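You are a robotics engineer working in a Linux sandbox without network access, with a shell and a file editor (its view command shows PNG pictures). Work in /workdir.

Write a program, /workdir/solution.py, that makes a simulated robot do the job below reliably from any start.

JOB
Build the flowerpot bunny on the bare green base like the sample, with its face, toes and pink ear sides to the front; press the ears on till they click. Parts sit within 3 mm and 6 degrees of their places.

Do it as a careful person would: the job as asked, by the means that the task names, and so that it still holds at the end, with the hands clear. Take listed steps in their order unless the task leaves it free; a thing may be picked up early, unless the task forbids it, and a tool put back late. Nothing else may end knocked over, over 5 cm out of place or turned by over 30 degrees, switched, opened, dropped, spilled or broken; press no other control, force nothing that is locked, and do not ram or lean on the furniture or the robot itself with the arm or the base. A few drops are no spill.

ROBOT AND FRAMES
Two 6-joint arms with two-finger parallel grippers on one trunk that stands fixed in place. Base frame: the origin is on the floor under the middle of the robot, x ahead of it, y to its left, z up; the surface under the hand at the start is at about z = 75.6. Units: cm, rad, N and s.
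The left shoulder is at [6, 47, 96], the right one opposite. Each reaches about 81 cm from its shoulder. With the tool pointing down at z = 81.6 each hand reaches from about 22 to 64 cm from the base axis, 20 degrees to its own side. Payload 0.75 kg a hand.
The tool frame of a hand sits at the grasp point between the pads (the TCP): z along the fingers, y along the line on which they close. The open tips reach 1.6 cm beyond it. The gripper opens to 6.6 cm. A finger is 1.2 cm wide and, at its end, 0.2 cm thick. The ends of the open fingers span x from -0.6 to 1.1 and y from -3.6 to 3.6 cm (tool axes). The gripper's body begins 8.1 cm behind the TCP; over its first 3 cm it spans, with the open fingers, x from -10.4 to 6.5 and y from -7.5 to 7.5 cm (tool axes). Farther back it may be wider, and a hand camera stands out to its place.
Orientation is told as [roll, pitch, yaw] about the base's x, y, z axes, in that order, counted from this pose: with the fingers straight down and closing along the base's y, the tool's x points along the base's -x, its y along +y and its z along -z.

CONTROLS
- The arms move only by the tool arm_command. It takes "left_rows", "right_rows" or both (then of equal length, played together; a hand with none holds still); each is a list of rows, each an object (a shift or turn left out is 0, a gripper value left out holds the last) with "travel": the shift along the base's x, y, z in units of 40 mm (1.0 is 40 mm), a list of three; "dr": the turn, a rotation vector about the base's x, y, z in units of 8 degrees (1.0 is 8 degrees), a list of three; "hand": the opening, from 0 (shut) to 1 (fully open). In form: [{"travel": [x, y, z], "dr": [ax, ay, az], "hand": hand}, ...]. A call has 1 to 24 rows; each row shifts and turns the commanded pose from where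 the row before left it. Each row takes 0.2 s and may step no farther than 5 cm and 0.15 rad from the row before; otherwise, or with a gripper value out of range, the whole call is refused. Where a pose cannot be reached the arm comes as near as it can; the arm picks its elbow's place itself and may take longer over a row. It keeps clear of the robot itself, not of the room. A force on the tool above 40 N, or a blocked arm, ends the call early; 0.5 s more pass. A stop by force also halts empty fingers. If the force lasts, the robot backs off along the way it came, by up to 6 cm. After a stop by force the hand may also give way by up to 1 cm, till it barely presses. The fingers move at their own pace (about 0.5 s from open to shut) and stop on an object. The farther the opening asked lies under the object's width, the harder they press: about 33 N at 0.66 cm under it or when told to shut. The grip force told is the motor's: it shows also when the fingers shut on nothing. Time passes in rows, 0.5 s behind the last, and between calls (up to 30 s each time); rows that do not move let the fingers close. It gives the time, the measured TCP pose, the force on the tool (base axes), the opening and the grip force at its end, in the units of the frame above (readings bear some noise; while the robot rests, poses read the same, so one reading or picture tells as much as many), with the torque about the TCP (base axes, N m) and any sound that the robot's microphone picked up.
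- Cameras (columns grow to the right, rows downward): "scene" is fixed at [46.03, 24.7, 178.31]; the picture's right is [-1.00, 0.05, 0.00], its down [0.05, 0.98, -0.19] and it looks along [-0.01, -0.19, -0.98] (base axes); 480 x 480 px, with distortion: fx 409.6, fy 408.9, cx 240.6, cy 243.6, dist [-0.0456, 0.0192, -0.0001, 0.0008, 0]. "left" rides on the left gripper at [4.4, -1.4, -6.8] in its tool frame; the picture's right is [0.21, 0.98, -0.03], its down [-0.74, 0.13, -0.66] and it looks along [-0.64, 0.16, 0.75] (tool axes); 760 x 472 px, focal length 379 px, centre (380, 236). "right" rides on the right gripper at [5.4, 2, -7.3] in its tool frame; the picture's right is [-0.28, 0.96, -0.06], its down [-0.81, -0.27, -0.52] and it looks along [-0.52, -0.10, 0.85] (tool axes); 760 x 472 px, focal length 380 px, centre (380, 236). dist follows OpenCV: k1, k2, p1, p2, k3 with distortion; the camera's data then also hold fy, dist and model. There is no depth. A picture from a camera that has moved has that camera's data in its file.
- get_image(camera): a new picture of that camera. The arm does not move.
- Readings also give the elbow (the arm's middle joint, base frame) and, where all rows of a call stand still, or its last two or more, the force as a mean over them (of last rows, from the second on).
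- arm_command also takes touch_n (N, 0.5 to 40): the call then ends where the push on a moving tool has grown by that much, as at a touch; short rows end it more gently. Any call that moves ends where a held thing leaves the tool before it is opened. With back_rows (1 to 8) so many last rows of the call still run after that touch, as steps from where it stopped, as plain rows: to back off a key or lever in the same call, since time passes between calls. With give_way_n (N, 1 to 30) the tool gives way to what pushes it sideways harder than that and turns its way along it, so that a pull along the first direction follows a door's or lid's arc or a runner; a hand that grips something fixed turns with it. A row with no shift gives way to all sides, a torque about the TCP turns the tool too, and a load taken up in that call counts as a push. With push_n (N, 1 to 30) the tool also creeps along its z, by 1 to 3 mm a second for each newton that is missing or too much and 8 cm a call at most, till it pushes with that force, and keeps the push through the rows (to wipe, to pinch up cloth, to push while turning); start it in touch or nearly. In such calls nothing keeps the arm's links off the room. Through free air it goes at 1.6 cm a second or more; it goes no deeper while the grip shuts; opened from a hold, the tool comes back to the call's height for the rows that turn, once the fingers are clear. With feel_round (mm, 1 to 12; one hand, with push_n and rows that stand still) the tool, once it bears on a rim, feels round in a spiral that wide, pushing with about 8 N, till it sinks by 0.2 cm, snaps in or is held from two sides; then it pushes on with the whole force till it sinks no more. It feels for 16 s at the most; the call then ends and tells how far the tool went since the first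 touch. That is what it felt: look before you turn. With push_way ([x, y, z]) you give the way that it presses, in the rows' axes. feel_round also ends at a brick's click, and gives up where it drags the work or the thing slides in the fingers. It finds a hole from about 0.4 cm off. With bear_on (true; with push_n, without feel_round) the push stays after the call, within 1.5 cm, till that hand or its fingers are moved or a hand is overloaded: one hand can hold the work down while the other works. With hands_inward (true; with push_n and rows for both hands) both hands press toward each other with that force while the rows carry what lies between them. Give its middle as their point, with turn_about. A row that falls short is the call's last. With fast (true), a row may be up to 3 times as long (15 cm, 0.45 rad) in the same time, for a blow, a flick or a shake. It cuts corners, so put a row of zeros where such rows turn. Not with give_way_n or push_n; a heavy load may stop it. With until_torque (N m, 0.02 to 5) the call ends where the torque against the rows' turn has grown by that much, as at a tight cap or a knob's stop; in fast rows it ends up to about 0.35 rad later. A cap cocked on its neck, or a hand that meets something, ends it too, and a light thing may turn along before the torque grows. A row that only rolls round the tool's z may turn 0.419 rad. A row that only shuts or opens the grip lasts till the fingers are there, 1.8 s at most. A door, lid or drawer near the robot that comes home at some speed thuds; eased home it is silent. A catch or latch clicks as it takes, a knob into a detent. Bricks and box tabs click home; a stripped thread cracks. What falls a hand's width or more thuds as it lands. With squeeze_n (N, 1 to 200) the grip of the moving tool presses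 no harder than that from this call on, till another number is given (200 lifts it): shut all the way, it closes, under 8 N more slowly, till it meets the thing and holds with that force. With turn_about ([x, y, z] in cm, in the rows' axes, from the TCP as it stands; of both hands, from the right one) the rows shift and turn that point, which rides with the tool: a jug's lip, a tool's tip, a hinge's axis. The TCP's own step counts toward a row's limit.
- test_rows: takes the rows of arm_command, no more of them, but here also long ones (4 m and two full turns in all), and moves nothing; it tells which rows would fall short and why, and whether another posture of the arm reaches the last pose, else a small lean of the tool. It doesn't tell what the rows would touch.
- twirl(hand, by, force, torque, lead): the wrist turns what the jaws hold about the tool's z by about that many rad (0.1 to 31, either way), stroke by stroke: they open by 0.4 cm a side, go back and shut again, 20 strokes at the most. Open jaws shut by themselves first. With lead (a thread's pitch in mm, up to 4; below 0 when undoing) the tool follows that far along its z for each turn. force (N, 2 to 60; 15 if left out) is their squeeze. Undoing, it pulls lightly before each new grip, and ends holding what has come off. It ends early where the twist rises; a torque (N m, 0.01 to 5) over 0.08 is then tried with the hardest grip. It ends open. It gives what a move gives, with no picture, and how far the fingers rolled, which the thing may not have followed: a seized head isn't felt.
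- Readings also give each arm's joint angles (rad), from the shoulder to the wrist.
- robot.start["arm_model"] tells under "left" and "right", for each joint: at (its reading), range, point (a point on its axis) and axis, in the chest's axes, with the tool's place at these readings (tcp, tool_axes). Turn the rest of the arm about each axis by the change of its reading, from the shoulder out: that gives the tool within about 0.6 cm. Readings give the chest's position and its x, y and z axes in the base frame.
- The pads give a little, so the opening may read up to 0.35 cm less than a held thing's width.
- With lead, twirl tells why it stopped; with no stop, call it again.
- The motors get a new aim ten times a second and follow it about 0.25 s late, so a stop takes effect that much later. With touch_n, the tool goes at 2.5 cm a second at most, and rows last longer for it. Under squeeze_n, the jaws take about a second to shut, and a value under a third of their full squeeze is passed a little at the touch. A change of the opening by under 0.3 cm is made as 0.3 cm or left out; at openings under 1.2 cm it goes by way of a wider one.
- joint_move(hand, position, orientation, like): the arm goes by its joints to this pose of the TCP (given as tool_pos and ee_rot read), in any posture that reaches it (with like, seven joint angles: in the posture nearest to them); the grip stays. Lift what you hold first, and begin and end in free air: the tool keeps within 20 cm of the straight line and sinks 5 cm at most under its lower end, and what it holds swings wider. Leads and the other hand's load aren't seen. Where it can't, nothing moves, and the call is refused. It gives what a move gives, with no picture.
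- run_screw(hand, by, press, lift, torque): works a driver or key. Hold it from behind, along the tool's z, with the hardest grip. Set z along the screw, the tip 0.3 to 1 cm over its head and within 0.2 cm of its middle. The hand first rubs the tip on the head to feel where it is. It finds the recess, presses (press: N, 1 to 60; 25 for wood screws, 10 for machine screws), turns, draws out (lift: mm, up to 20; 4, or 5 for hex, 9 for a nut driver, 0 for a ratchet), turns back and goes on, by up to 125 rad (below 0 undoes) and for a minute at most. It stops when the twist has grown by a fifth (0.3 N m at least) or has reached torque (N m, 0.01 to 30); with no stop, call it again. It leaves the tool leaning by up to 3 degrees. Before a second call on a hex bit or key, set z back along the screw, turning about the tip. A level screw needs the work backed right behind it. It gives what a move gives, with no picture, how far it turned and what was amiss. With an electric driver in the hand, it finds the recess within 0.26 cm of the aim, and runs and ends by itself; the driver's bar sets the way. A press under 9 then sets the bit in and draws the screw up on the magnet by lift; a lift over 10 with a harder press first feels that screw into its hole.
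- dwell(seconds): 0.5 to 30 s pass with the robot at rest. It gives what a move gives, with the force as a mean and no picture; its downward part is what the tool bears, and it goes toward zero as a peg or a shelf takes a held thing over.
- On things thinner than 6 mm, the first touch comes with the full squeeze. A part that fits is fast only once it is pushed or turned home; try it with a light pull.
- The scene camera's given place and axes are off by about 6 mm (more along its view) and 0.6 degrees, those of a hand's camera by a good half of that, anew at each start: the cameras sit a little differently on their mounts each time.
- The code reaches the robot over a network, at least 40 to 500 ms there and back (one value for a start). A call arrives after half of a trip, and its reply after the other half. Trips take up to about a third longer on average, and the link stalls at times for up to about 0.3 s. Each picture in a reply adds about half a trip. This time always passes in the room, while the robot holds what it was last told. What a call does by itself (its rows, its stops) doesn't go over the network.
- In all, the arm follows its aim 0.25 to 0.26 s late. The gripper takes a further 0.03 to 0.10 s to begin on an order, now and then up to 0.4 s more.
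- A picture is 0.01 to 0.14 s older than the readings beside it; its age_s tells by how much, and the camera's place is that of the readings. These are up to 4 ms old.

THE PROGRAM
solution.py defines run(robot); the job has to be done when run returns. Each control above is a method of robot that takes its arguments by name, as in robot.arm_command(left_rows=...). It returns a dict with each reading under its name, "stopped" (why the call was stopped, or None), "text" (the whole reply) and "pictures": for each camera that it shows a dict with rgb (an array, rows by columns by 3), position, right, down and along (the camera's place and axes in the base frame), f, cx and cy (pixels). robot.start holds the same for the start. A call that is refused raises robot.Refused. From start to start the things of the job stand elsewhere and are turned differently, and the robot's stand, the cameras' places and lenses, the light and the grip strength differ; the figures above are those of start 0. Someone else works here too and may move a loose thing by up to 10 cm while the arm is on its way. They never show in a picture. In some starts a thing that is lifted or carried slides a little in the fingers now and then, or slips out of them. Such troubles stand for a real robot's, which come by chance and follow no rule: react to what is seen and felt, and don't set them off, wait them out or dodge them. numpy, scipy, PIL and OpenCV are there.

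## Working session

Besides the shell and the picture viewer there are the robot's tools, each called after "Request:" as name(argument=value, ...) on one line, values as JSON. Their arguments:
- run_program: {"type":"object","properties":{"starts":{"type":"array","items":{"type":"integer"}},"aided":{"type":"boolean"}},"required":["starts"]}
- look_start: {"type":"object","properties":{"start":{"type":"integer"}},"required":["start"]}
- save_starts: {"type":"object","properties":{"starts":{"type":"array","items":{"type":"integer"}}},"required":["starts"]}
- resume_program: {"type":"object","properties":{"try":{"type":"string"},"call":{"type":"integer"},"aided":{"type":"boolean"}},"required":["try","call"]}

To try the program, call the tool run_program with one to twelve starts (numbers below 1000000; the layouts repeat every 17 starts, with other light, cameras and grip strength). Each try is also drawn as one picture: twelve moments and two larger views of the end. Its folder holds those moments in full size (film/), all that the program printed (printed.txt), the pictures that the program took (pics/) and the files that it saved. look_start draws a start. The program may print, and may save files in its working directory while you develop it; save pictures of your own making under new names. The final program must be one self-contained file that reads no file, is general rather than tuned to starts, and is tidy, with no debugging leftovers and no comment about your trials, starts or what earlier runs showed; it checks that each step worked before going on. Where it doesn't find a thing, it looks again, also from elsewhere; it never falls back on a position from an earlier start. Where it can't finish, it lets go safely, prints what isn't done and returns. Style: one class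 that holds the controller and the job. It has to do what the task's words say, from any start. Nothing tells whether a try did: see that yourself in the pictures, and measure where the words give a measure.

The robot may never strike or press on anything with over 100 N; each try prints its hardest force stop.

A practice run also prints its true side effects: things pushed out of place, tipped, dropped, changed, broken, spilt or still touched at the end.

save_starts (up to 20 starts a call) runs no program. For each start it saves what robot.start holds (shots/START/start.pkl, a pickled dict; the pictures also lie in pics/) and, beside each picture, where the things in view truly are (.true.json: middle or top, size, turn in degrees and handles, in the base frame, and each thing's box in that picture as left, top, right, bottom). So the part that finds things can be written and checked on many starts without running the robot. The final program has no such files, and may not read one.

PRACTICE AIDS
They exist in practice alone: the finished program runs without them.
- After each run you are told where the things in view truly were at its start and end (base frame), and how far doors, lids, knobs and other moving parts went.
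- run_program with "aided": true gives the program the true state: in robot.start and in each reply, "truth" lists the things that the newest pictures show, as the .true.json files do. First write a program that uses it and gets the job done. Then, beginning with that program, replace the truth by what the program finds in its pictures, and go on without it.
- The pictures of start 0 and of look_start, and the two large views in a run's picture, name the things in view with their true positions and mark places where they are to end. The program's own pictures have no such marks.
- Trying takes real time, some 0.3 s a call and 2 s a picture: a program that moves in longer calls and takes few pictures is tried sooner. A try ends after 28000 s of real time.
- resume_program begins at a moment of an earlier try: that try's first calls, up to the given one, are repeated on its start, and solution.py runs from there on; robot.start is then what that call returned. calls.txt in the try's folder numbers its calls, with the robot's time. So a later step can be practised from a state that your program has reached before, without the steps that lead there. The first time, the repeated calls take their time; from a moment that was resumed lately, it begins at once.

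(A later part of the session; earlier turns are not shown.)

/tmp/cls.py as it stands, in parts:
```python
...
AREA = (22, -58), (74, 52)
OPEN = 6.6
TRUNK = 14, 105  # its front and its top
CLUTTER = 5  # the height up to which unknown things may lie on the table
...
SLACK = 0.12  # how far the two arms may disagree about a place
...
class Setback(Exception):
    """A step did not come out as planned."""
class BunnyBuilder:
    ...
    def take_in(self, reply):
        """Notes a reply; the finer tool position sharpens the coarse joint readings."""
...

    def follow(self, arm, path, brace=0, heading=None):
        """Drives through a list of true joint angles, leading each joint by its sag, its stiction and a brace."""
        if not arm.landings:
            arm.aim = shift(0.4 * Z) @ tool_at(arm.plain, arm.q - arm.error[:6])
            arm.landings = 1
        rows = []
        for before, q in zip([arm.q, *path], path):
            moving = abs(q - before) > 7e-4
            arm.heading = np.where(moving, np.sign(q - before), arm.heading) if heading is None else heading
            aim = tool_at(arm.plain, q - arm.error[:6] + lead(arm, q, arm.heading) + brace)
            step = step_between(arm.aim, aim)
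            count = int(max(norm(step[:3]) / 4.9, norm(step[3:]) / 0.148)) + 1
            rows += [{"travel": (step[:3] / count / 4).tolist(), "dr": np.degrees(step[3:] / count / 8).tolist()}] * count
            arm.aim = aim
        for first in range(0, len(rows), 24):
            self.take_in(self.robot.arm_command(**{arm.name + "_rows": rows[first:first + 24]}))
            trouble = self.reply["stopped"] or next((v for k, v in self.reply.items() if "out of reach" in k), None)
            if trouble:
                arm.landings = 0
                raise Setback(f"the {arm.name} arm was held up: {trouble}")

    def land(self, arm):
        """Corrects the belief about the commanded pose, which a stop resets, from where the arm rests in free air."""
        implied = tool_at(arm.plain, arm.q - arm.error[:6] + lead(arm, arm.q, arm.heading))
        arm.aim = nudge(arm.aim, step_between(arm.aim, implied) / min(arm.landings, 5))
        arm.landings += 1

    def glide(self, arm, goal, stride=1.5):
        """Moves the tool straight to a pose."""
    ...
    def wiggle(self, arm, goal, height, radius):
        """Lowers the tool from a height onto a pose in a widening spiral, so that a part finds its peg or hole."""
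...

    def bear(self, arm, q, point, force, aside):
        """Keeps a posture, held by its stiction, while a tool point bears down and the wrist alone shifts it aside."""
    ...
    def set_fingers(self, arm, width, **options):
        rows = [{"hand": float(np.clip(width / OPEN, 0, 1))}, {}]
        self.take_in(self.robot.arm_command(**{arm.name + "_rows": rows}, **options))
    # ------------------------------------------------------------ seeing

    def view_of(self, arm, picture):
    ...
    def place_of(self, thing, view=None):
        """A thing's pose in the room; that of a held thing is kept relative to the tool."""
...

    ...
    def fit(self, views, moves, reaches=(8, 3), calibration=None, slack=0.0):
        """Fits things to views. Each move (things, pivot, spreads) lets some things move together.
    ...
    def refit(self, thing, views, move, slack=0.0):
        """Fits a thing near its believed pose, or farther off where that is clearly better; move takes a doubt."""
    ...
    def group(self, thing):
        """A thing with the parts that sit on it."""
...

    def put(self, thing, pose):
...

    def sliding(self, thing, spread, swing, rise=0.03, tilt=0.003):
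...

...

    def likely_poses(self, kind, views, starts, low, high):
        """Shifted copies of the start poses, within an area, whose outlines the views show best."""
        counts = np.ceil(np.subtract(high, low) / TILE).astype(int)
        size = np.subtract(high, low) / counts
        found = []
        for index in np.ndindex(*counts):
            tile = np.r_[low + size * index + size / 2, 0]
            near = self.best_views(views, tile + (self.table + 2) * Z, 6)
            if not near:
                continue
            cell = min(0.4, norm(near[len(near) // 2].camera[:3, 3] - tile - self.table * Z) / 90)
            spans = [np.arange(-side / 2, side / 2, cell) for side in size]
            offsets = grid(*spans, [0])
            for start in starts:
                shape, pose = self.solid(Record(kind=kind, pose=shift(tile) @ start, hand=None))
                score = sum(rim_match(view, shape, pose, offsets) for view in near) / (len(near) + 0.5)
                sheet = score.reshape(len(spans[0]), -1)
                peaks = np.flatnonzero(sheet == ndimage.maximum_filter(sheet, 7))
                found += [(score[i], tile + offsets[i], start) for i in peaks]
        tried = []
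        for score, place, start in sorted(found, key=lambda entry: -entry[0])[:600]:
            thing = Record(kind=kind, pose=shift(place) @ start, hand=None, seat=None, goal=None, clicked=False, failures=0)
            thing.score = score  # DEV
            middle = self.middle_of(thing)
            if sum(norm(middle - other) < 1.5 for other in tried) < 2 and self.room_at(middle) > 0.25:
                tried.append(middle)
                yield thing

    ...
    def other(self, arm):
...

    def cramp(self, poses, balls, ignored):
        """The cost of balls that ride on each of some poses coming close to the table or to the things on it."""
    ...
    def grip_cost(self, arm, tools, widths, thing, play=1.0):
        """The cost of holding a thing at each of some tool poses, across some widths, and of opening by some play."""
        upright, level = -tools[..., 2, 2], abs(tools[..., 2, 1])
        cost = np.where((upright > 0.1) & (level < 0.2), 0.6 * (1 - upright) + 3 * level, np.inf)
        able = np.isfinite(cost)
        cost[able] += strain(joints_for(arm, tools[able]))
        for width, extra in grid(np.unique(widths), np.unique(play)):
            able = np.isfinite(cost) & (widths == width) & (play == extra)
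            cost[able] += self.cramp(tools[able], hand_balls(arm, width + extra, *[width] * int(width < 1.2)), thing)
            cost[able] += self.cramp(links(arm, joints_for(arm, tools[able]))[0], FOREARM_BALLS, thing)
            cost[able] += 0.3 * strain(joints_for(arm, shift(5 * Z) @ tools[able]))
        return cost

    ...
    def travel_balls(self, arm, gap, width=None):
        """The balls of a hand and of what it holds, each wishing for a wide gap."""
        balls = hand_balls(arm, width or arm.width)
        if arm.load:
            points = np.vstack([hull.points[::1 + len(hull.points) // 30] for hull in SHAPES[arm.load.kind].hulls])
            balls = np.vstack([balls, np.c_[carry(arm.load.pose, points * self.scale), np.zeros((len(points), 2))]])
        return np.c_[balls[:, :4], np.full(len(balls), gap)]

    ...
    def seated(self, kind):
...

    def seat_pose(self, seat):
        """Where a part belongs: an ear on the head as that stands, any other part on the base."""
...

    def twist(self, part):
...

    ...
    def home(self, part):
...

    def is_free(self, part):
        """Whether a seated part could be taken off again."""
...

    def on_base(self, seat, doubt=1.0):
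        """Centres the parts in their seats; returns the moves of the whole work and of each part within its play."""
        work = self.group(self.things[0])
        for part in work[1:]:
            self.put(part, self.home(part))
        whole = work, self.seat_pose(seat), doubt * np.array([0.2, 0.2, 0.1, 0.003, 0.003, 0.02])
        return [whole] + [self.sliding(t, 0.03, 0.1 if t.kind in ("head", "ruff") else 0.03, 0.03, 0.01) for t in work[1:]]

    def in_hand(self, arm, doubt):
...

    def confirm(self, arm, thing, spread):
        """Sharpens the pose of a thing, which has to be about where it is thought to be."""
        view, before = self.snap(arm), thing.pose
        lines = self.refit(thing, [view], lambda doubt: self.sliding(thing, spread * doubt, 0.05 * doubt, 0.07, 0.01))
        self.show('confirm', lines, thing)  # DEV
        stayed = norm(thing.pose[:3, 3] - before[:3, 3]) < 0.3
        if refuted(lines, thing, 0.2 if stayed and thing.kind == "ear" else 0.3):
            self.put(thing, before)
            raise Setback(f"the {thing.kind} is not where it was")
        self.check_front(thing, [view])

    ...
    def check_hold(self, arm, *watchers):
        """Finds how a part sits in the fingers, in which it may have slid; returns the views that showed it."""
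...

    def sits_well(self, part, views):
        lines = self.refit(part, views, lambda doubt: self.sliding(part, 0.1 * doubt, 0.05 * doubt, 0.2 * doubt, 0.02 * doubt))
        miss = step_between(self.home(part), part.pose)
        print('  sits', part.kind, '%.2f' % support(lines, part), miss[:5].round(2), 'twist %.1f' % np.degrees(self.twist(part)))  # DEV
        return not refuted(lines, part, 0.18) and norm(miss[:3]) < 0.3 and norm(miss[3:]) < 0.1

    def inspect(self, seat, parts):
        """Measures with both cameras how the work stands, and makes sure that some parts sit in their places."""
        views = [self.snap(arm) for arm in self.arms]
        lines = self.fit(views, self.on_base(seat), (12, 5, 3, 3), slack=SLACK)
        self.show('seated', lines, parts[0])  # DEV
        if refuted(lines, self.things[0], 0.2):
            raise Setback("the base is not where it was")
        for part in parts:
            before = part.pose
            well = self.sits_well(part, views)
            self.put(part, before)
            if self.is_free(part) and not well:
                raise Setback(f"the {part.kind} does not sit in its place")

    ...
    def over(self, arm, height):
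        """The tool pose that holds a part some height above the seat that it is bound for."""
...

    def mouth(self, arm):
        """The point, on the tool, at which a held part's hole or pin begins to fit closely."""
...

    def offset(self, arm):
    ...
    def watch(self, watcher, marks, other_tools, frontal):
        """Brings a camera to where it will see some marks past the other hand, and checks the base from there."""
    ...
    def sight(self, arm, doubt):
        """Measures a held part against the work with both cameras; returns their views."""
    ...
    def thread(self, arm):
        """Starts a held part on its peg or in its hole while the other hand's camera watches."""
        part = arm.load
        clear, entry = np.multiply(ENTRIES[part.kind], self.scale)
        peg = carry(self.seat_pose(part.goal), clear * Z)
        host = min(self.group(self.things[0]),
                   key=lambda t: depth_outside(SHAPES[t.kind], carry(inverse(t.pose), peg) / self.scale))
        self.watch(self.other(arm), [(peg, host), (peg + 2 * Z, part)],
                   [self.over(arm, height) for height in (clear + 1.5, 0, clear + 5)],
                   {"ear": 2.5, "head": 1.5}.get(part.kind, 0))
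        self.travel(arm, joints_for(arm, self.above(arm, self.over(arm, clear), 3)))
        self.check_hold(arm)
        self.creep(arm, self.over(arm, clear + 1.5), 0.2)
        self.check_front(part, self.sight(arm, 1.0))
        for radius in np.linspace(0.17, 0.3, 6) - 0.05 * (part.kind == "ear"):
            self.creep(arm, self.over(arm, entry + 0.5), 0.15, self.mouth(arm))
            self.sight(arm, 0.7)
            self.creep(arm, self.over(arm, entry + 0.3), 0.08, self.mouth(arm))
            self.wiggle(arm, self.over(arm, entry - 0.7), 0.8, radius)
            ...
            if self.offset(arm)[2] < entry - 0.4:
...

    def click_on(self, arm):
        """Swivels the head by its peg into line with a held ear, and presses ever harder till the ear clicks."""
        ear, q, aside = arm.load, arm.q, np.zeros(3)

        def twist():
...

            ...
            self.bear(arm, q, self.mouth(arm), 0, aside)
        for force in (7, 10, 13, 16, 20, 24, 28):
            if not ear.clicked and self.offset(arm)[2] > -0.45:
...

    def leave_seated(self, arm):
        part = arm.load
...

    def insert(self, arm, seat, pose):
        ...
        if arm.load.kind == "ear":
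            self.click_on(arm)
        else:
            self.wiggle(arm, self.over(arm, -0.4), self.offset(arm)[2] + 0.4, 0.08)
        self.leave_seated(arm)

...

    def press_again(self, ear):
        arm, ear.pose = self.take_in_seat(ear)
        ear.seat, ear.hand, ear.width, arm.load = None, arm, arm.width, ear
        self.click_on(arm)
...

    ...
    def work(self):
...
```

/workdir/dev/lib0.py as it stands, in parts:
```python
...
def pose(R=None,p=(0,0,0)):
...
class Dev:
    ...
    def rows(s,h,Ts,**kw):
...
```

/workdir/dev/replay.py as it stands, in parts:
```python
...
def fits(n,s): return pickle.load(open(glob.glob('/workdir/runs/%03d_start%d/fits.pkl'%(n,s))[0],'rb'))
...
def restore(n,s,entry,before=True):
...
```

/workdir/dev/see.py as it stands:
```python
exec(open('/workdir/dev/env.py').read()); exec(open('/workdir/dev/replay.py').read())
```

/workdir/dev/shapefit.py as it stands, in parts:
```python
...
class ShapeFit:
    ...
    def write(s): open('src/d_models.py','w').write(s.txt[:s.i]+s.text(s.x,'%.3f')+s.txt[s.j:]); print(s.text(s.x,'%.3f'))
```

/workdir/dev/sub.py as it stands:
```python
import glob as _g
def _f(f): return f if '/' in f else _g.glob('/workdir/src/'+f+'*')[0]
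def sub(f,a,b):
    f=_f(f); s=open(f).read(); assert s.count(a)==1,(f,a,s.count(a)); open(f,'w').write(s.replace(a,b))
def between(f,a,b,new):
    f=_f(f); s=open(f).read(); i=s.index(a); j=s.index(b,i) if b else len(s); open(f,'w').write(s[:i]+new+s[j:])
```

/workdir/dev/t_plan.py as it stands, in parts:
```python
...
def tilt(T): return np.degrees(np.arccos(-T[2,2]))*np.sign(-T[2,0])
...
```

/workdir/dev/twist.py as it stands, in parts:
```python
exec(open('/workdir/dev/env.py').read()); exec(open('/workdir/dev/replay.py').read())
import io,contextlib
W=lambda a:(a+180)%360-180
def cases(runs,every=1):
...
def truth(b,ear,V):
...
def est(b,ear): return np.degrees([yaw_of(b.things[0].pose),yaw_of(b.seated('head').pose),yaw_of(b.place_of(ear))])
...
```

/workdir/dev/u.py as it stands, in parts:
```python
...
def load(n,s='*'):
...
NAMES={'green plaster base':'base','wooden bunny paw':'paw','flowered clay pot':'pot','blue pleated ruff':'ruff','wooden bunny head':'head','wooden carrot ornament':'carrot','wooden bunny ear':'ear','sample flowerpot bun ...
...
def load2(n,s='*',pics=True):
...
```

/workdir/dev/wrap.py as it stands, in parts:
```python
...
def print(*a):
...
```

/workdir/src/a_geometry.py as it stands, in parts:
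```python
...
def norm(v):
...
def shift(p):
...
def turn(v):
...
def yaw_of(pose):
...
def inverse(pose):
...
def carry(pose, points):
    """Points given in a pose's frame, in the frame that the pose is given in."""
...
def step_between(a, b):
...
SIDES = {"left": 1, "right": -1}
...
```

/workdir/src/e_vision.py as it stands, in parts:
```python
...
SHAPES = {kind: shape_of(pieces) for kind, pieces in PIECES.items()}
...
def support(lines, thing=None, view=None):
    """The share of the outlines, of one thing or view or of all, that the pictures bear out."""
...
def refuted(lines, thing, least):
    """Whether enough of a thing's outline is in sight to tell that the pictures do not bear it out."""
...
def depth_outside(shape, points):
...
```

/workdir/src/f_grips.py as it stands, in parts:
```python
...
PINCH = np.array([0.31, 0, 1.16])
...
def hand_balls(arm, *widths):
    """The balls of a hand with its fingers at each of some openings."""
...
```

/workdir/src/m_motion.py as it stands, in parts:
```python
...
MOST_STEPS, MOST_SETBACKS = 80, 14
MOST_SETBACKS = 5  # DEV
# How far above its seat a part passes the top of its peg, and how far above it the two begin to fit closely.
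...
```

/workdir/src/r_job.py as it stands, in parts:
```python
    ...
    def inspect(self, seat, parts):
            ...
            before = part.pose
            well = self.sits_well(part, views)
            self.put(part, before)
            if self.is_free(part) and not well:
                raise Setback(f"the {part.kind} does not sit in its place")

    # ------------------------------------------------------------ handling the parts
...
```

View /workdir/v/a.png

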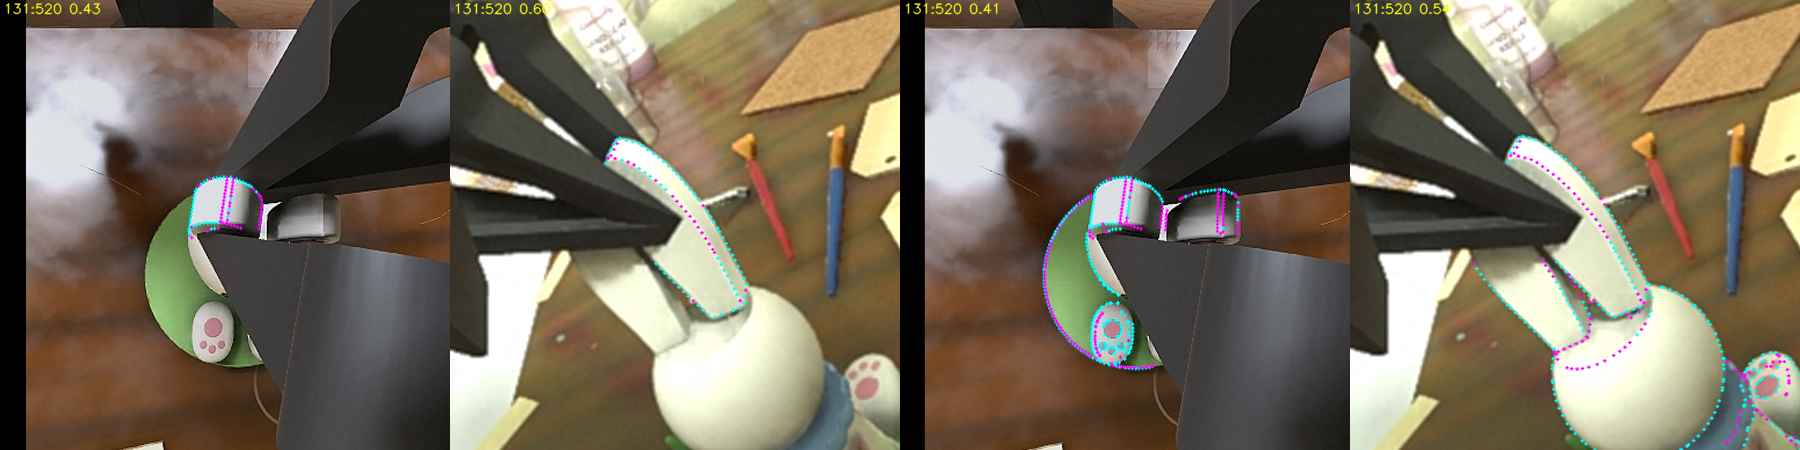

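```bash
cd /workdir; cat > /tmp/a.py <<'E'
exec(open('/workdir/dev/twist.py').read())
from multiprocessing import Pool
def square(ear):
    y=ear.pose[:3,1]; w=np.cross(y,Y*np.sign(y[1])); ear.pose=shift(PINCH)@turn(w)@shift(-PINCH)@ear.pose
VAR=[(0.03,0.01,0.03),(0.08,0.02,0.03),(0.08,0.02,0.005),(0.12,0.035,0.005),(0.05,0.02,0.01)]
def one(c):
    n,s,e=c; out=[]
    for sp,ti,es in VAR:
        b,ear,V,moves,a=restore(n,s,e,True); t=truth(b,ear,V); square(ear); arm=ear.hand
        g,p,x=b.in_hand(arm,.5); x[[3,5]]=0.002
        mv=b.on_base(ear.goal,.5)
        for i,th in enumerate(b.group(b.things[0])):
            if th.kind=='head': mv[i]=b.sliding(th,sp,.1,.03,ti)
            if th.kind=='ear': mv[i]=b.sliding(th,es,es,es,es/3)
        b.fit(V,[(g,p,x),*mv],(12,5,3,3),slack=SLACK)
        d=W(est(b,ear)-t); out.append([d[2]-d[1],norm(b.offset(arm)[:2]),b.offset(arm)[2]])
    return s,e[0],np.array(out)
C=list(cases([(25,s) for s in (128,129,131,133,134,135,136,143)],2))
with Pool(2) as P: R=P.map(one,C)
for s,c,o in R:
    if abs(o[:,0]).max()>1.7: print(s,c,o[:,0].round(1),o[:,1].round(2))
A=np.array([r[2] for r in R]); print(np.sqrt((A**2).mean(0)).T)
E
time OMP_NUM_THREADS=1 python3 /tmp/a.py
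```

```text
131 508 [1.4 0.5 1.2 0.9 2. ] [0.1  0.08 0.09 0.08 0.11]
131 520 [5.8 2.  2.1 1.8 2. ] [0.19 0.08 0.08 0.08 0.09]
[[0.962 0.568 0.611 0.56  0.646]
 [0.068 0.068 0.068 0.067 0.064]
 [0.184 0.188 0.184 0.184 0.183]]
real	0m55.656s
user	1m41.740s
sys	0m0.279s
```

```bash
cd /workdir; grep -n -B22 -A6 "held up" runs/025_start134/out.txt | cut -c1-200; cat > /tmp/a.py <<'E'
exec(open('/workdir/dev/env.py').read())
L=load2(25,134,False)
for i,(n,k,r) in enumerate(L):
    if r.get('stopped') or (n=='arm_command' and max(norm(np.array(r[a+'_contact_force'])) for a in SIDES)>22): print(i,r['stopped'],[(r[a+'_contact_force'],r[a+'_tool_pos']) for a in SIDES],list(k),len(list(k.values())[0]))
E
python3 /tmp/a.py; cat runs/025_start134/printed.txt | tail
```

```text
158 stopped in row 1 (left hand): the force on the tool passed its limit at 40 N (the readings are from after the stop); the commanded pose is now the measured one [([0.1, 0.2, -0.7], [42.53, 3.09, 80.29]), ([0.0, 0.8, -0.3], [37.79, -7.86, 89.2])] ['left_rows'] 2
625 None [([0.1, 0.0, 22.6], [46.92, 4.66, 92.27]), ([-3.9, -4.5, -0.3], [35.95, -2.9, 94.87])] ['left_rows'] 2
Setback: the right arm has no free way
Setback: the carrot does not sit in its place
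Setback: the right arm has no free way
Setback: the right arm has no free way
The bunny is built.
wall 1308 cpu 129
```

```bash
cd /workdir; grep -n -B25 -A12 " 16[0-9] seated" runs/025_start134/out.txt | cut -c1-200; cat > /tmp/a.py <<'E'
exec(open('/workdir/dev/env.py').read())
L=load2(25,134,False)
for i in range(153,164):
    n,k,r=L[i]
    if n=='arm_command': print(i,r['time'],r['left_tool_pos'],r['left_ee_rot'],r['left_contact_force'],r['left_grip_width'],r['left_finger_force'],len(k['left_rows']),k['left_rows'][0].get('hand'))
    else: print(i,[(t['name'],t['centre'],t['yaw'],t.get('tilt')) for t in r['truth'] if NAMES.get(t['name']) in('paw','base')])
E
python3 /tmp/a.py;  R=6 N=450 C=4 RAW=1 OMP_NUM_THREADS=1 python3 dev/see.py "[(25,134,[154,162])]"
```

```text
85-  creep 2 0.14
86-  136 confirm paw support [0.67] all 0.67 moved [ 0.   -0.   -0.02] [-0.1 -0.6  0. ]
87-  front 2.0 -2.0
88-  creep 2 0.1
89-  at [ 0.02  0.08 -0.04]
90-  width 2.27 2.2959552836369728
91-  142 held paw support [0.66] all 0.66 moved [ 0.01 -0.01 -0.02] [0.  0.  0.3]
92-  viewpoint 4.82 dist 23 dip 59 front 0.00
93-  travel right cost 2.3 2 [ 0.57  0.5   1.79  1.3   1.   -0.77]
94-  144 confirm base support [0.61] all 0.57 moved [-0.07 -0.12  0.04] [-0.2 -0.1  0. ]
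95-  front 0 0
96-  travel left cost 5.8 5 [ 0.94  0.87  0.94 -0.17  1.28 -1.82]
97-  147 held paw support [0.41] all 0.41 moved [ 0.   -0.01 -0.01] [0.2 0.9 0. ]
98-  creep 1 0.05
99-  150 held paw support [0.47, 0.48] all 0.49 moved [ 0.01  0.   -0.  ] [-0.3  1.1 -0.2]
100-  150 sight paw support [0.46, 0.47] all 0.61 moved [-0.   -0.   -0.01] [-0.1 -0.1 -0.1]
101-  offset [-0.02  0.02  2.16] [-0.02 -0.09  2.24] [-0.1 -1.   0.5]
102-  front 2.0 0.4
103-  creep 1 0.13
104-  153 held paw support [0.47, 0.54] all 0.50 moved [ 0.   -0.    0.02] [0.2 0.3 0. ]
105-  153 sight paw support [0.48, 0.51] all 0.61 moved [-0.01 -0.   -0.01] [ 0.1 -0.3  0.3]
106-  offset [-0.01 -0.11  1.39] [-0.01 -0.09  1.38] [ 0.1 -0.3 -0.7]
107-  creep 2 0.1
108-  down [ 0.03  0.04 -0.65] [6.9, -10.4, -3.7]
109-  home [ 0.12 -0.06  0.06] [-9.2, 11.7, 7.2]
110:  162 seated paw support [0.44, 0.51] all 0.62 moved [ 0.01 -0.05  0.06] [-0.2  0.1  0.4]
111-  sits paw 0.48 [ 0.02  0.01 -0.03 -0.01  0.  ] twist 0.3
112-CHECKPOINT 162 t 298.0
113-PLAN 2 carrot right 3.69
114-  travel right cost 10.3 4 [ 0.76  0.93  0.93 -0.63  1.17  1.51]
115-  165 confirm carrot support [0.0] all 0.00 moved [ 0.  0. -0.] [-0.  0. -0.]
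116-  front 0 0
117-  creep 4 0.21
118-  171 confirm carrot support [0.7] all 0.70 moved [0.03 0.03 0.03] [-0.  -0.  -0.5]
119-  front 0 0
120-  creep 3 0.13
121-  at [-0.01 -0.05  0.04]
122-  width 1.44 1.551321137592549
153 [('green plaster base', [46.4, 3.3, 81.6], -71.0, 0), ('wooden bunny paw', [43.6, 0.6, 79.1], -72.0, 0), ('wooden bunny paw', [42.5, 3.6, 80.4], -70.0, 2)]
154 283.9 [42.26, 3.06, 81.34] [-0.031, 0.204, -2.889] [-0.6, 2.6, 1.4] 2.27 19.1 1 None
155 284.7 [42.36, 3.15, 81.53] [-0.023, 0.204, -2.88] [7.6, -10.5, -2.5] 2.27 18.8 1 None
156 289.6 [42.38, 3.08, 80.51] [-0.028, 0.208, -2.887] [6.9, -10.4, -3.7] 2.27 19.1 21 None
157 294.4 [42.46, 2.99, 80.47] [-0.021, 0.208, -2.883] [-9.2, 11.7, 7.2] 2.27 19.4 21 None
158 295.3 [42.53, 3.09, 80.29] [-0.023, 0.202, -2.88] [0.1, 0.2, -0.7] 2.97 0.0 2 0.45
159 296.8 [42.74, 3.0, 85.42] [-0.01, 0.214, -2.868] [0.4, 0.2, -4.2] 2.69 0.1 4 None
160 298.0 [42.69, 3.01, 85.46] [-0.012, 0.213, -2.868] [-0.1, 0.2, -3.9] 6.58 0.1 2 1.0
161 [('green plaster base', [46.4, 3.2, 81.6], -71.0, 0), ('wooden bunny paw', [43.6, 0.6, 79.1], -71.0, 0), ('wooden bunny paw', [42.5, 3.6, 79.1], -71.0, 0)]
162 [('green plaster base', [46.4, 3.2, 81.6], -71.0, 0), ('wooden bunny paw', [43.6, 0.6, 79.1], -71.0, 0), ('wooden bunny paw', [42.5, 3.6, 79.1], -71.0, 0)]Traceback (most recent call last):
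  File "/tmp/a.py", line 5, in <module>
    if n=='arm_command': print(i,r['time'],r['left_tool_pos'],r['left_ee_rot'],r['left_contact_force'],r['left_grip_width'],r['left_finger_force'],len(k['left_rows']),k['left_rows'][0].get('hand'))
                                                                                                                                                       ~^^^^^^^^^^^^^
KeyError: 'left_rows'
```

View /workdir/v/a.png

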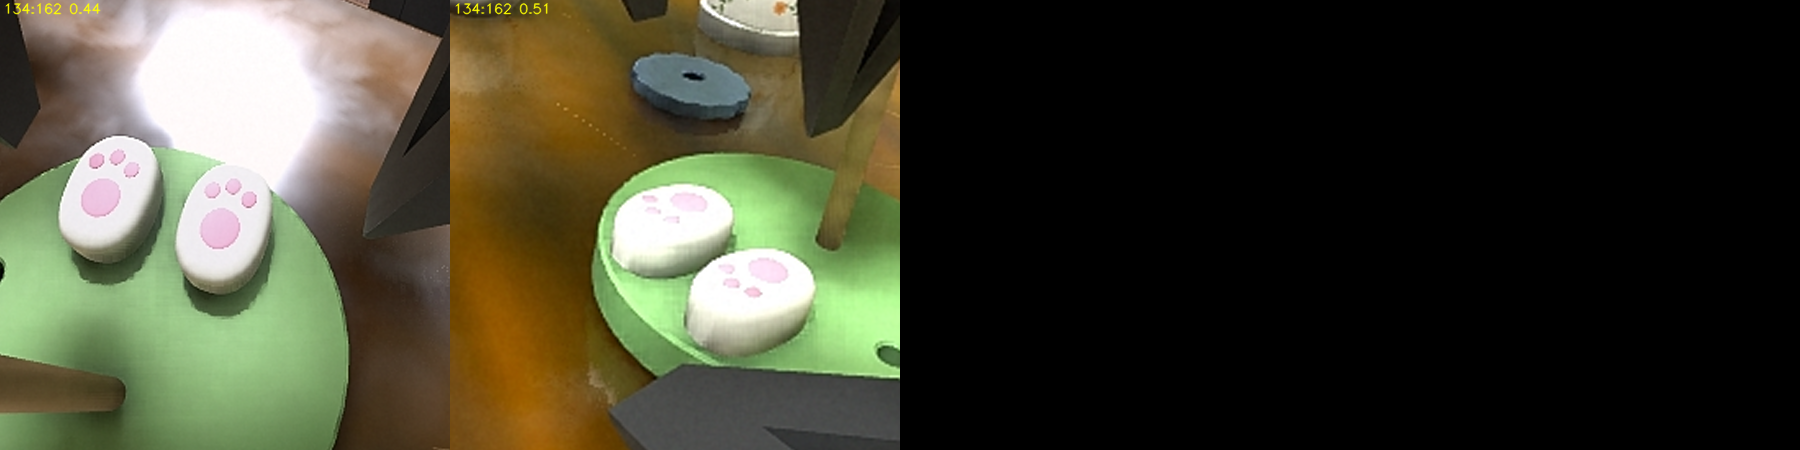

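```bash
cd /workdir; cp -r src dev/src_025; cat > /tmp/e.py <<'E'
exec(open('/workdir/dev/sub.py').read())
between('m_','''            self.take_in(self.robot.arm_command(**{arm.name + "_rows": rows[first''','''
    def land''','''            trouble = self.command(arm, rows[first:first + 24])
            if trouble:
                raise Setback(f"the {arm.name} arm was held up: {trouble}")
''')
sub('m_','''    def follow(self''','''    def command(self, arm, rows, **options):
        """Plays some rows; returns what cut them short, if anything, after which the commanded pose is unknown."""
        self.take_in(self.robot.arm_command(**{arm.name + "_rows": rows}, **options))
        trouble = self.reply["stopped"] or next((v for k, v in self.reply.items() if "out of reach" in k), None)
        if trouble:
            arm.landings = 0
        return trouble

    def follow(self''')
sub('m_','''        self.take_in(self.robot.arm_command(**{arm.name + "_rows": rows}, **options))

''','''        if self.command(arm, rows, **options):
            self.command(arm, rows, **options)

''')
between('r_','''        return [whole] + [self.sliding''','''    def confirm''','''        return [whole] + [self.sliding(part, *(LOOSE if part.kind in ("head", "ruff") else SNUG)) for part in work[1:]]

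    def in_hand(self, arm, doubt):
        """The move of a part in the fingers; one that they hold by its flat faces can only slide between them."""
        skew = 0.001 if arm.load.width < THIN else 0.03
        return [arm.load], arm.tool @ shift(PINCH), doubt * np.array([0.15, 0.06, 0.15, skew, 0.07, skew])

''')
between('r_','''    def sits_well''','''    def inspect''','''    def sits_well(self, part, views):
        """Fits a seated part freely and tells whether it is home; the carrot alone can come to lean in its hole."""
        lean, limit = (0.06, 0.04) if part.kind == "carrot" else (0.02, 0.1)
        spreads = np.array([0.1, 0.1, 0.2, lean, lean, 0.05])
        lines = self.refit(part, views, lambda doubt: (self.group(part), part.pose, doubt * spreads))
        miss = step_between(self.home(part), part.pose)
        print('  sits', part.kind, '%.2f' % support(lines, part), miss[:5].round(2), 'twist %.1f' % np.degrees(self.twist(part)))  # DEV
        return not refuted(lines, part, 0.18) and norm(miss[:3]) < 0.3 and norm(miss[3:]) < limit

''')
sub('r_','''        if arm.load:
            arm.load.pose, arm.load.hand, arm.load = self.place_of(arm.load), None, None
        self.set_fingers(arm, arm.width + 0.7)
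''','''        """Opens a hand as far as the things beside it allow, and takes it away."""
        if arm.load:
            arm.load.pose, arm.load.hand, arm.load = self.place_of(arm.load), None, None
        between = self.nearest(carry(arm.tool, PINCH), self.things)
        self.set_fingers(arm, min(arm.width + np.array([0.5, 0.7, 1.0, 1.4]),
                                  key=lambda width: self.cramp(arm.tool, hand_balls(arm, width), between) - width))
''')
sub('r_','''        host = min(self.group(self.things[0]),
                   key=lambda t: depth_outside(SHAPES[t.kind], carry(inverse(t.pose), peg) / self.scale))
        self.watch(self.other(arm), [(peg, host), (peg + 2 * Z, part)],
''','''        self.watch(self.other(arm), [(peg, self.nearest(peg)), (peg + 2 * Z, part)],
''')
sub('r_','self.nearest(carry(arm.tool, PINCH), self.things)','self.nearest(carry(arm.tool, PINCH))')
sub('o_','''    def likely_poses''','''    def nearest(self, point):
        """The thing, of those that no hand holds, that comes closest to a point."""
        return min((thing for thing in self.things if thing.hand is None), default=None,
                   key=lambda thing: depth_outside(SHAPES[thing.kind], carry(inverse(thing.pose), point) / self.scale))

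    def likely_poses''')
between('r_','''        ear, q, aside = arm.load''','''        for force in (7, 10''','''        ear, q, aside, force = arm.load, arm.q, np.zeros(3), 0
        for attempt in range(16):
            self.sight(arm, 0.5)
            twist = yaw_of(inverse(self.seat_pose(ear.goal)) @ self.place_of(ear))
            if abs(twist) < (0.04 if force else 0.02) + 0.002 * attempt:
                force += 2
            elif force:
                force = 0
            else:
                lever = self.seat_pose(ear.goal)[:3, 3] - self.seated("head").pose[:3, 3]
                aside = aside + np.cross(Z, lever) * np.clip(0.7 * twist + 0.012 * np.sign(twist), -0.08, 0.08)
            if force > 4 or ear.clicked:
                break
            self.bear(arm, q, self.mouth(arm), force, aside)
''')
sub('r_','''    def leave_seated''','''    def is_fast(self, arm):
        """Pulls lightly at a held ear and tells whether the head comes along."""
        head, low = self.seated("head"), arm.tool
        self.glide(arm, shift(0.5 * Z) @ low)
        self.sits_well(head, self.check_hold(arm, self.other(arm)))
        fast = step_between(self.home(head), head.pose)[2] > 0.15 > self.offset(arm)[2]
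        print('  PULL', step_between(self.home(head), head.pose).round(2), self.offset(arm).round(2))  # DEV
        self.glide(arm, low)
        self.put(head, self.home(head))
        return fast

    def leave_seated''')
sub('r_','''        self.click_on(arm)
        self.leave_seated(arm)
        if not''','''        self.click_on(arm)
        ear.clicked = ear.clicked or self.is_fast(arm)
        self.leave_seated(arm)
        if not''')
sub('r_','''    def press_again(self, ear):
''','''    def press_again(self, ear):
        """Presses an ear once more with a new grip; since a click can go unheard, a silent one is tried by a pull."""
''')
sub('r_','''            self.wiggle(arm, self.over(arm, -0.4), self.offset(arm)[2] + 0.4, 0.08)
''','''            depth = -0.08 if arm.load.kind == "carrot" else 0.4
            self.wiggle(arm, self.over(arm, -depth), self.offset(arm)[2] + depth, 0.08)
''')
sub('p_','int(width < 1.2)','int(width < THIN)')
sub('m_','OPEN = 6.6\n','OPEN, THIN = 6.6, 1.2\n')
sub('m_','CLOUD =','''# How far a seated part may shift, turn, rise and tilt.
LOOSE, SNUG = (0.08, 0.1, 0.03, 0.02), (0.03, 0.03, 0.03, 0.01)
CLOUD =''')
E
python3 /tmp/e.py; cat > /tmp/a.py <<'E'
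exec(open('/workdir/dev/env.py').read()); exec(open('/workdir/dev/replay.py').read())
import builtins,io,contextlib
from multiprocessing import Pool
def one(s):
    n=25; F=[e for e in fits(n,s) if e[1]=='seated']; out=[]
    for e in F:
        st,thing,*_=pickle.loads(e[2])
        if s==133 and e[0]>600: continue
        b,t,V,moves,a=restore(n,s,e,False)
        for part in (b.group(b.things[0])[1:] if e is F[-1] else [t]):
            before=part.pose
            tr=[x.get('tilt',0) for x in V[0].truth+V[1].truth if NAMES.get(x['name'])=='carrot'][:1] if part.kind=='carrot' else ''
            with contextlib.redirect_stdout(io.StringIO()): ok=b.sits_well(part,V)
            m=step_between(b.home(part),part.pose); out.append('%s%s %.2f/%.1f%s'%(part.kind[:3],tr,norm(m[:3]),np.degrees(norm(m[3:5])),'' if ok else '!!')); b.put(part,before)
    return s,out
with Pool(2) as P:
    for s,o in P.map(one,(128,129,131,133,134,135,136,143)): print(s,*o)
E
OMP_NUM_THREADS=1 python3 /tmp/a.py
```

```text
128 paw 0.07/0.5 paw 0.09/0.6 car[1] 0.07/0.2 pot 0.04/0.4 ruf 0.05/0.1 hea 0.05/0.0 ear 0.04/0.4 ear 0.04/0.1 hea 0.02/1.5 hea 0.04/0.7 hea 0.06/0.6 hea 0.06/0.2 paw 0.05/0.4 paw 0.08/0.4 car[0] 0.04/0.1 pot 0.09/0.7 ruf 0.10/0.5 hea 0.07/0.1 ear 0.08/0.3 ear 0.06/0.2
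129 paw 0.03/0.7 paw 0.07/0.1 car[1] 0.04/0.5 pot 0.06/0.6 ruf 0.09/0.5 hea 0.08/0.2 ear 0.13/0.4 ear 0.06/0.3 hea 0.05/0.2 hea 0.05/0.1 hea 0.05/0.1 hea 0.06/0.1 paw 0.02/0.2 paw 0.07/0.1 car[0] 0.09/0.2 pot 0.11/0.4 ruf 0.08/0.2 hea 0.07/0.4 ear 0.07/0.4 ear 0.04/0.9
131 paw 0.05/0.7 paw 0.03/0.3 car[0] 0.06/0.2 pot 0.06/0.3 ruf 0.05/0.3 hea 0.06/0.2 ear 0.07/0.2 ear 0.07/0.6 paw 0.07/0.4 paw 0.04/0.4 car[0] 0.09/0.3 pot 0.10/0.6 ruf 0.06/0.2 hea 0.10/0.3 ear 0.07/0.4 ear 0.10/0.1
133 paw 0.05/0.4 paw 0.08/0.9 car[8] 0.16/7.3!! car[5] 0.12/1.6 pot 0.12/0.4 ruf 0.07/0.3 hea 0.07/0.3 ear 0.05/0.6 ear 0.07/0.1
134 paw 0.06/0.5 paw 0.04/0.7 car[9] 0.14/8.2!! pot 0.10/0.1 ruf 0.02/0.1 hea 0.04/0.2 ear 0.06/0.6 car[0] 0.07/0.2 ear 0.04/0.4 paw 0.01/0.3 paw 0.07/0.3 car[0] 0.08/0.1 pot 0.04/1.0 ruf 0.05/0.2 hea 0.04/0.2 ear 0.07/0.1 ear 0.07/0.3
135 paw 0.11/0.5 paw 0.06/0.1 car[5] 0.15/2.1 pot 0.10/0.7 ruf 0.11/0.9 hea 0.06/0.6 ear 0.05/0.7 ear 0.07/0.7 hea 0.05/0.5 hea 0.05/0.3 hea 0.04/0.3 hea 0.06/0.4 paw 0.06/0.4 paw 0.04/0.7 car[6] 0.08/3.4 pot 0.14/0.5 ruf 0.09/0.3 hea 0.07/0.5 ear 0.05/0.1 ear 0.05/0.6
136 paw 0.09/0.6 paw 0.11/0.3 car[0] 0.12/0.2 pot 0.14/1.6 ruf 0.03/0.1 hea 0.04/0.6 ear 0.07/0.4 ear 0.11/0.1 hea 0.01/0.2 hea 0.04/0.3 hea 0.04/0.4 hea 0.03/0.2 paw 0.09/0.4 paw 0.06/0.2 car[0] 0.07/0.3 pot 0.11/0.9 ruf 0.04/1.0 hea 0.04/0.4 ear 0.08/0.3 ear 0.09/0.4
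143 paw 0.12/0.2 paw 0.03/0.7 car[1] 0.04/0.2 pot 0.11/0.6 ruf 0.09/0.2 hea 0.04/0.1 ear 0.05/0.3 ear 0.09/0.3 hea 0.06/0.3 hea 0.05/0.2 hea 0.05/0.2 hea 0.04/0.2 paw 0.03/0.2 paw 0.04/0.4 car[0] 0.03/0.0 pot 0.09/1.2 ruf 0.01/0.4 hea 0.02/0.1 ear 0.08/0.1 ear 0.10/0.1Traceback (most recent call last):
  File "/tmp/e.py", line 16, in <module>
    sub('m_','''        self.take_in(self.robot.arm_command(**{arm.name + "_rows": rows}, **options))
    ~~~^^^^^^^^^^^^^^^^^^^^^^^^^^^^^^^^^^^^^^^^^^^^^^^^^^^^^^^^^^^^^^^^^^^^^^^^^^^^^^^^^^^^^^^^^^^^^^
    
    
    ...<2 lines>...
    
    
    ''')
    ^^^^
  File "<string>", line 4, in sub
AssertionError: ('/workdir/src/m_motion.py', '        self.take_in(self.robot.arm_command(**{arm.name + "_rows": rows}, **options))\n\n', 0)
```

```bash
cd /workdir; cp dev/src_025/* src/; python3 - <<'E'
s=open('/tmp/e.py').read()
a=s.index("sub('m_','''        self.take_in(self.robot.arm_command(**{arm.name + \"_rows\": rows}, **options))"); b=s.index("between('r_','''        return [whole]")
blk='''sub('m_',"""        self.take_in(self.robot.arm_command(**{arm.name + "_rows": rows}, **options))
""","""        if self.command(arm, rows, **options):
            self.command(arm, rows, **options)

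""")
'''
s=s[:a]+s[b:]
i=s.index("between('m_'"); s=s[:i]+blk+s[i:]
open('/tmp/e.py','w').write(s)
E
python3 /tmp/e.py && OMP_NUM_THREADS=1 python3 /tmp/a.py
```

```text
128 paw 0.07/0.5 paw 0.09/0.6 car[1] 0.06/0.5 pot 0.04/0.4 ruf 0.05/0.1 hea 0.05/0.0 ear 0.04/0.4 ear 0.04/0.1 hea 0.02/1.5 hea 0.04/0.7 hea 0.06/0.6 hea 0.06/0.2 paw 0.05/0.4 paw 0.08/0.4 car[0] 0.05/0.2 pot 0.09/0.7 ruf 0.09/0.5 hea 0.07/0.1 ear 0.07/0.3 ear 0.06/0.2
129 paw 0.03/0.7 paw 0.07/0.1 car[1] 0.03/0.6 pot 0.06/0.6 ruf 0.09/0.4 hea 0.08/0.2 ear 0.11/0.3 ear 0.06/0.3 hea 0.05/0.2 hea 0.05/0.1 hea 0.05/0.1 hea 0.06/0.1 paw 0.02/0.2 paw 0.07/0.1 car[0] 0.09/0.2 pot 0.11/0.3 ruf 0.07/0.2 hea 0.07/0.4 ear 0.08/0.7 ear 0.04/0.9
131 paw 0.05/0.6 paw 0.03/0.3 car[0] 0.06/0.2 pot 0.06/0.3 ruf 0.05/0.4 hea 0.06/0.2 ear 0.06/0.3 ear 0.06/0.5 paw 0.07/0.4 paw 0.04/0.4 car[0] 0.08/0.5 pot 0.10/0.6 ruf 0.06/0.2 hea 0.10/0.3 ear 0.07/0.5 ear 0.10/0.1
133 paw 0.05/0.4 paw 0.08/0.9 car[8] 0.12/6.8!! car[5] 0.08/2.9!! pot 0.12/0.4 ruf 0.07/0.3 hea 0.07/0.3 ear 0.05/0.6 ear 0.07/0.1
134 paw 0.06/0.5 paw 0.04/0.7 car[9] 0.09/7.8!! pot 0.10/0.1 ruf 0.02/0.1 hea 0.04/0.2 ear 0.05/0.6 car[0] 0.07/0.3 ear 0.04/0.4 paw 0.02/0.3 paw 0.06/0.1 car[0] 0.07/0.1 pot 0.04/1.2 ruf 0.05/0.2 hea 0.04/0.2 ear 0.07/0.1 ear 0.07/0.3
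135 paw 0.11/0.5 paw 0.06/0.1 car[5] 0.06/4.4!! pot 0.10/0.7 ruf 0.11/0.9 hea 0.06/0.6 ear 0.05/0.7 ear 0.07/0.7 hea 0.05/0.5 hea 0.05/0.3 hea 0.04/0.3 hea 0.06/0.4 paw 0.07/0.4 paw 0.04/0.6 car[6] 0.07/4.3!! pot 0.15/0.6 ruf 0.09/0.3 hea 0.06/0.5 ear 0.05/0.1 ear 0.05/0.5
136 paw 0.08/0.6 paw 0.11/0.3 car[0] 0.08/0.8 pot 0.12/1.5 ruf 0.03/0.1 hea 0.04/0.6 ear 0.07/0.3 ear 0.11/0.1 hea 0.01/0.2 hea 0.04/0.3 hea 0.04/0.4 hea 0.03/0.2 paw 0.09/0.4 paw 0.06/0.1 car[0] 0.07/0.5 pot 0.12/1.0 ruf 0.04/1.0 hea 0.04/0.4 ear 0.08/0.3 ear 0.09/0.4
143 paw 0.12/0.2 paw 0.03/0.6 car[1] 0.04/0.2 pot 0.11/0.6 ruf 0.09/0.2 hea 0.04/0.1 ear 0.05/0.3 ear 0.09/0.3 hea 0.06/0.3 hea 0.05/0.2 hea 0.05/0.2 hea 0.04/0.2 paw 0.03/0.1 paw 0.04/0.5 car[0] 0.03/0.0 pot 0.09/1.2 ruf 0.01/0.4 hea 0.02/0.1 ear 0.08/0.1 ear 0.10/0.1
```

```bash
cd /workdir; cat > /tmp/e.py <<'E'
exec(open('/workdir/dev/sub.py').read())
sub('r_','''            well = self.sits_well(part, views)
            self.put(part, before)
            if self.is_free(part) and not well:
                raise Setback(f"the {part.kind} does not sit in its place")
''','''            if not self.sits_well(part, views) and self.is_free(part):
                raise Setback(f"the {part.kind} does not sit in its place")
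            self.put(part, before)
''')
sub('r_','''hand_balls(arm, width), between) - width))
''','''hand_balls(arm, width), between) - width))
        print('  released', between and between.kind, arm.width)  # DEV
''')
sub('m_','MOST_SETBACKS = 5  # DEV','MOST_SETBACKS = 7  # DEV')
E
python3 /tmp/e.py; tail -22 src/m_motion.py; cat > /tmp/a.py <<'E'
exec(open('/workdir/dev/env.py').read()); exec(open('/workdir/dev/replay.py').read())
for s in (134,135):
  F=fits(25,s)
  for e,f in zip(F,F[1:]):
    if f[1]=='seated' and e[1]=='sight':
        st,thing,*_=pickle.loads(e[2]); b=object.__new__(BunnyBuilder); vars(b).update(st); arm=thing.hand
        arm.tool=b.over(arm,0); thing.pose,thing.hand,arm.load=b.place_of(thing),None,None
        n=b.nearest(carry(arm.tool,PINCH)); print(s,thing.kind,n is thing,arm.width,[round(float(b.cramp(arm.tool,hand_balls(arm,arm.width+w),n)),2) for w in (.5,.7,1,1.4)])
E
OMP_NUM_THREADS=1 python3 /tmp/a.py; python3 dev/mk.py
```

```text
    def wiggle(self, arm, goal, height, radius):
        """Lowers the tool from a height onto a pose in a widening spiral, so that a part finds its peg or hole."""
        share = np.linspace(0, 1, 21)
        offsets = carry(about(Z, 5 * np.pi * share + self.random.uniform(0, 2 * np.pi)), radius * X)
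        offsets *= np.r_[0.3 + 0.7 * share[:-1], 0][:, None]
        self.follow(arm, list(joints_for(arm, shift(offsets + np.outer(height * (1 - share ** 0.6), Z)) @ goal)))

    def bear(self, arm, q, point, force, aside):
        """Keeps a posture, held by its stiction, while a tool point bears down and the wrist alone shifts it aside."""
        places = carry(tool_at(arm, q + 1e-5 * np.eye(7, 6)), point)
        slopes = (places[:6] - places[6]) / 1e-5
        brace = -force * slopes[:, 2] / STIFFNESS
        brace[3:5] += np.linalg.lstsq(slopes[3:5].T, aside, rcond=0.1)[0]
        self.follow(arm, [q, q], brace, heading=np.eye(6)[1] * (force > 0))
        print('  BEAR', force, np.round(aside, 3), (carry(arm.tool, point) - places[6]).round(3), self.reply[arm.name + '_contact_force'])  # DEV

    def set_fingers(self, arm, width, **options):
        rows = [{"hand": float(np.clip(width / OPEN, 0, 1))}, {}]
        if self.command(arm, rows, **options):
            self.command(arm, rows, **options)

134 paw True 2.27 [0.0, 0.0, 0.0, 0.0]
134 paw True 2.27 [0.48, 1.01, 112.54, 167.81]
134 carrot True 1.4 [0.08, 0.08, 0.08, 0.08]
134 pot False 5.49 [0.02, 0.0, 0.04, 0.14]
134 ruff False 4.83 [0.0, 0.0, 0.0, 0.0]
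134 head True 5.0 [0.0, 0.0, 0.0, 0.0]
134 ear True 0.88 [0.0, 0.0, 0.0, 0.0]
134 carrot True 1.44 [0.01, 0.01, 0.01, 0.01]
134 ear True 0.88 [0.0, 0.0, 0.0, 0.0]
135 paw True 2.23 [0.02, 0.01, 0.0, 0.0]
135 paw True 2.23 [0.84, 1.72, 134.18, 189.62]
135 carrot True 1.36 [0.11, 0.11, 0.11, 0.11]
135 pot False 5.42 [0.0, 0.0, 0.0, 0.0]
135 ruff False 4.62 [0.0, 0.0, 0.0, 0.0]
135 head True 4.79 [0.0, 0.0, 0.0, 0.0]
135 ear True 0.84 [0.0, 0.0, 0.0, 0.0]
135 ear True 0.84 [0.0, 0.0, 0.0, 0.0]
```

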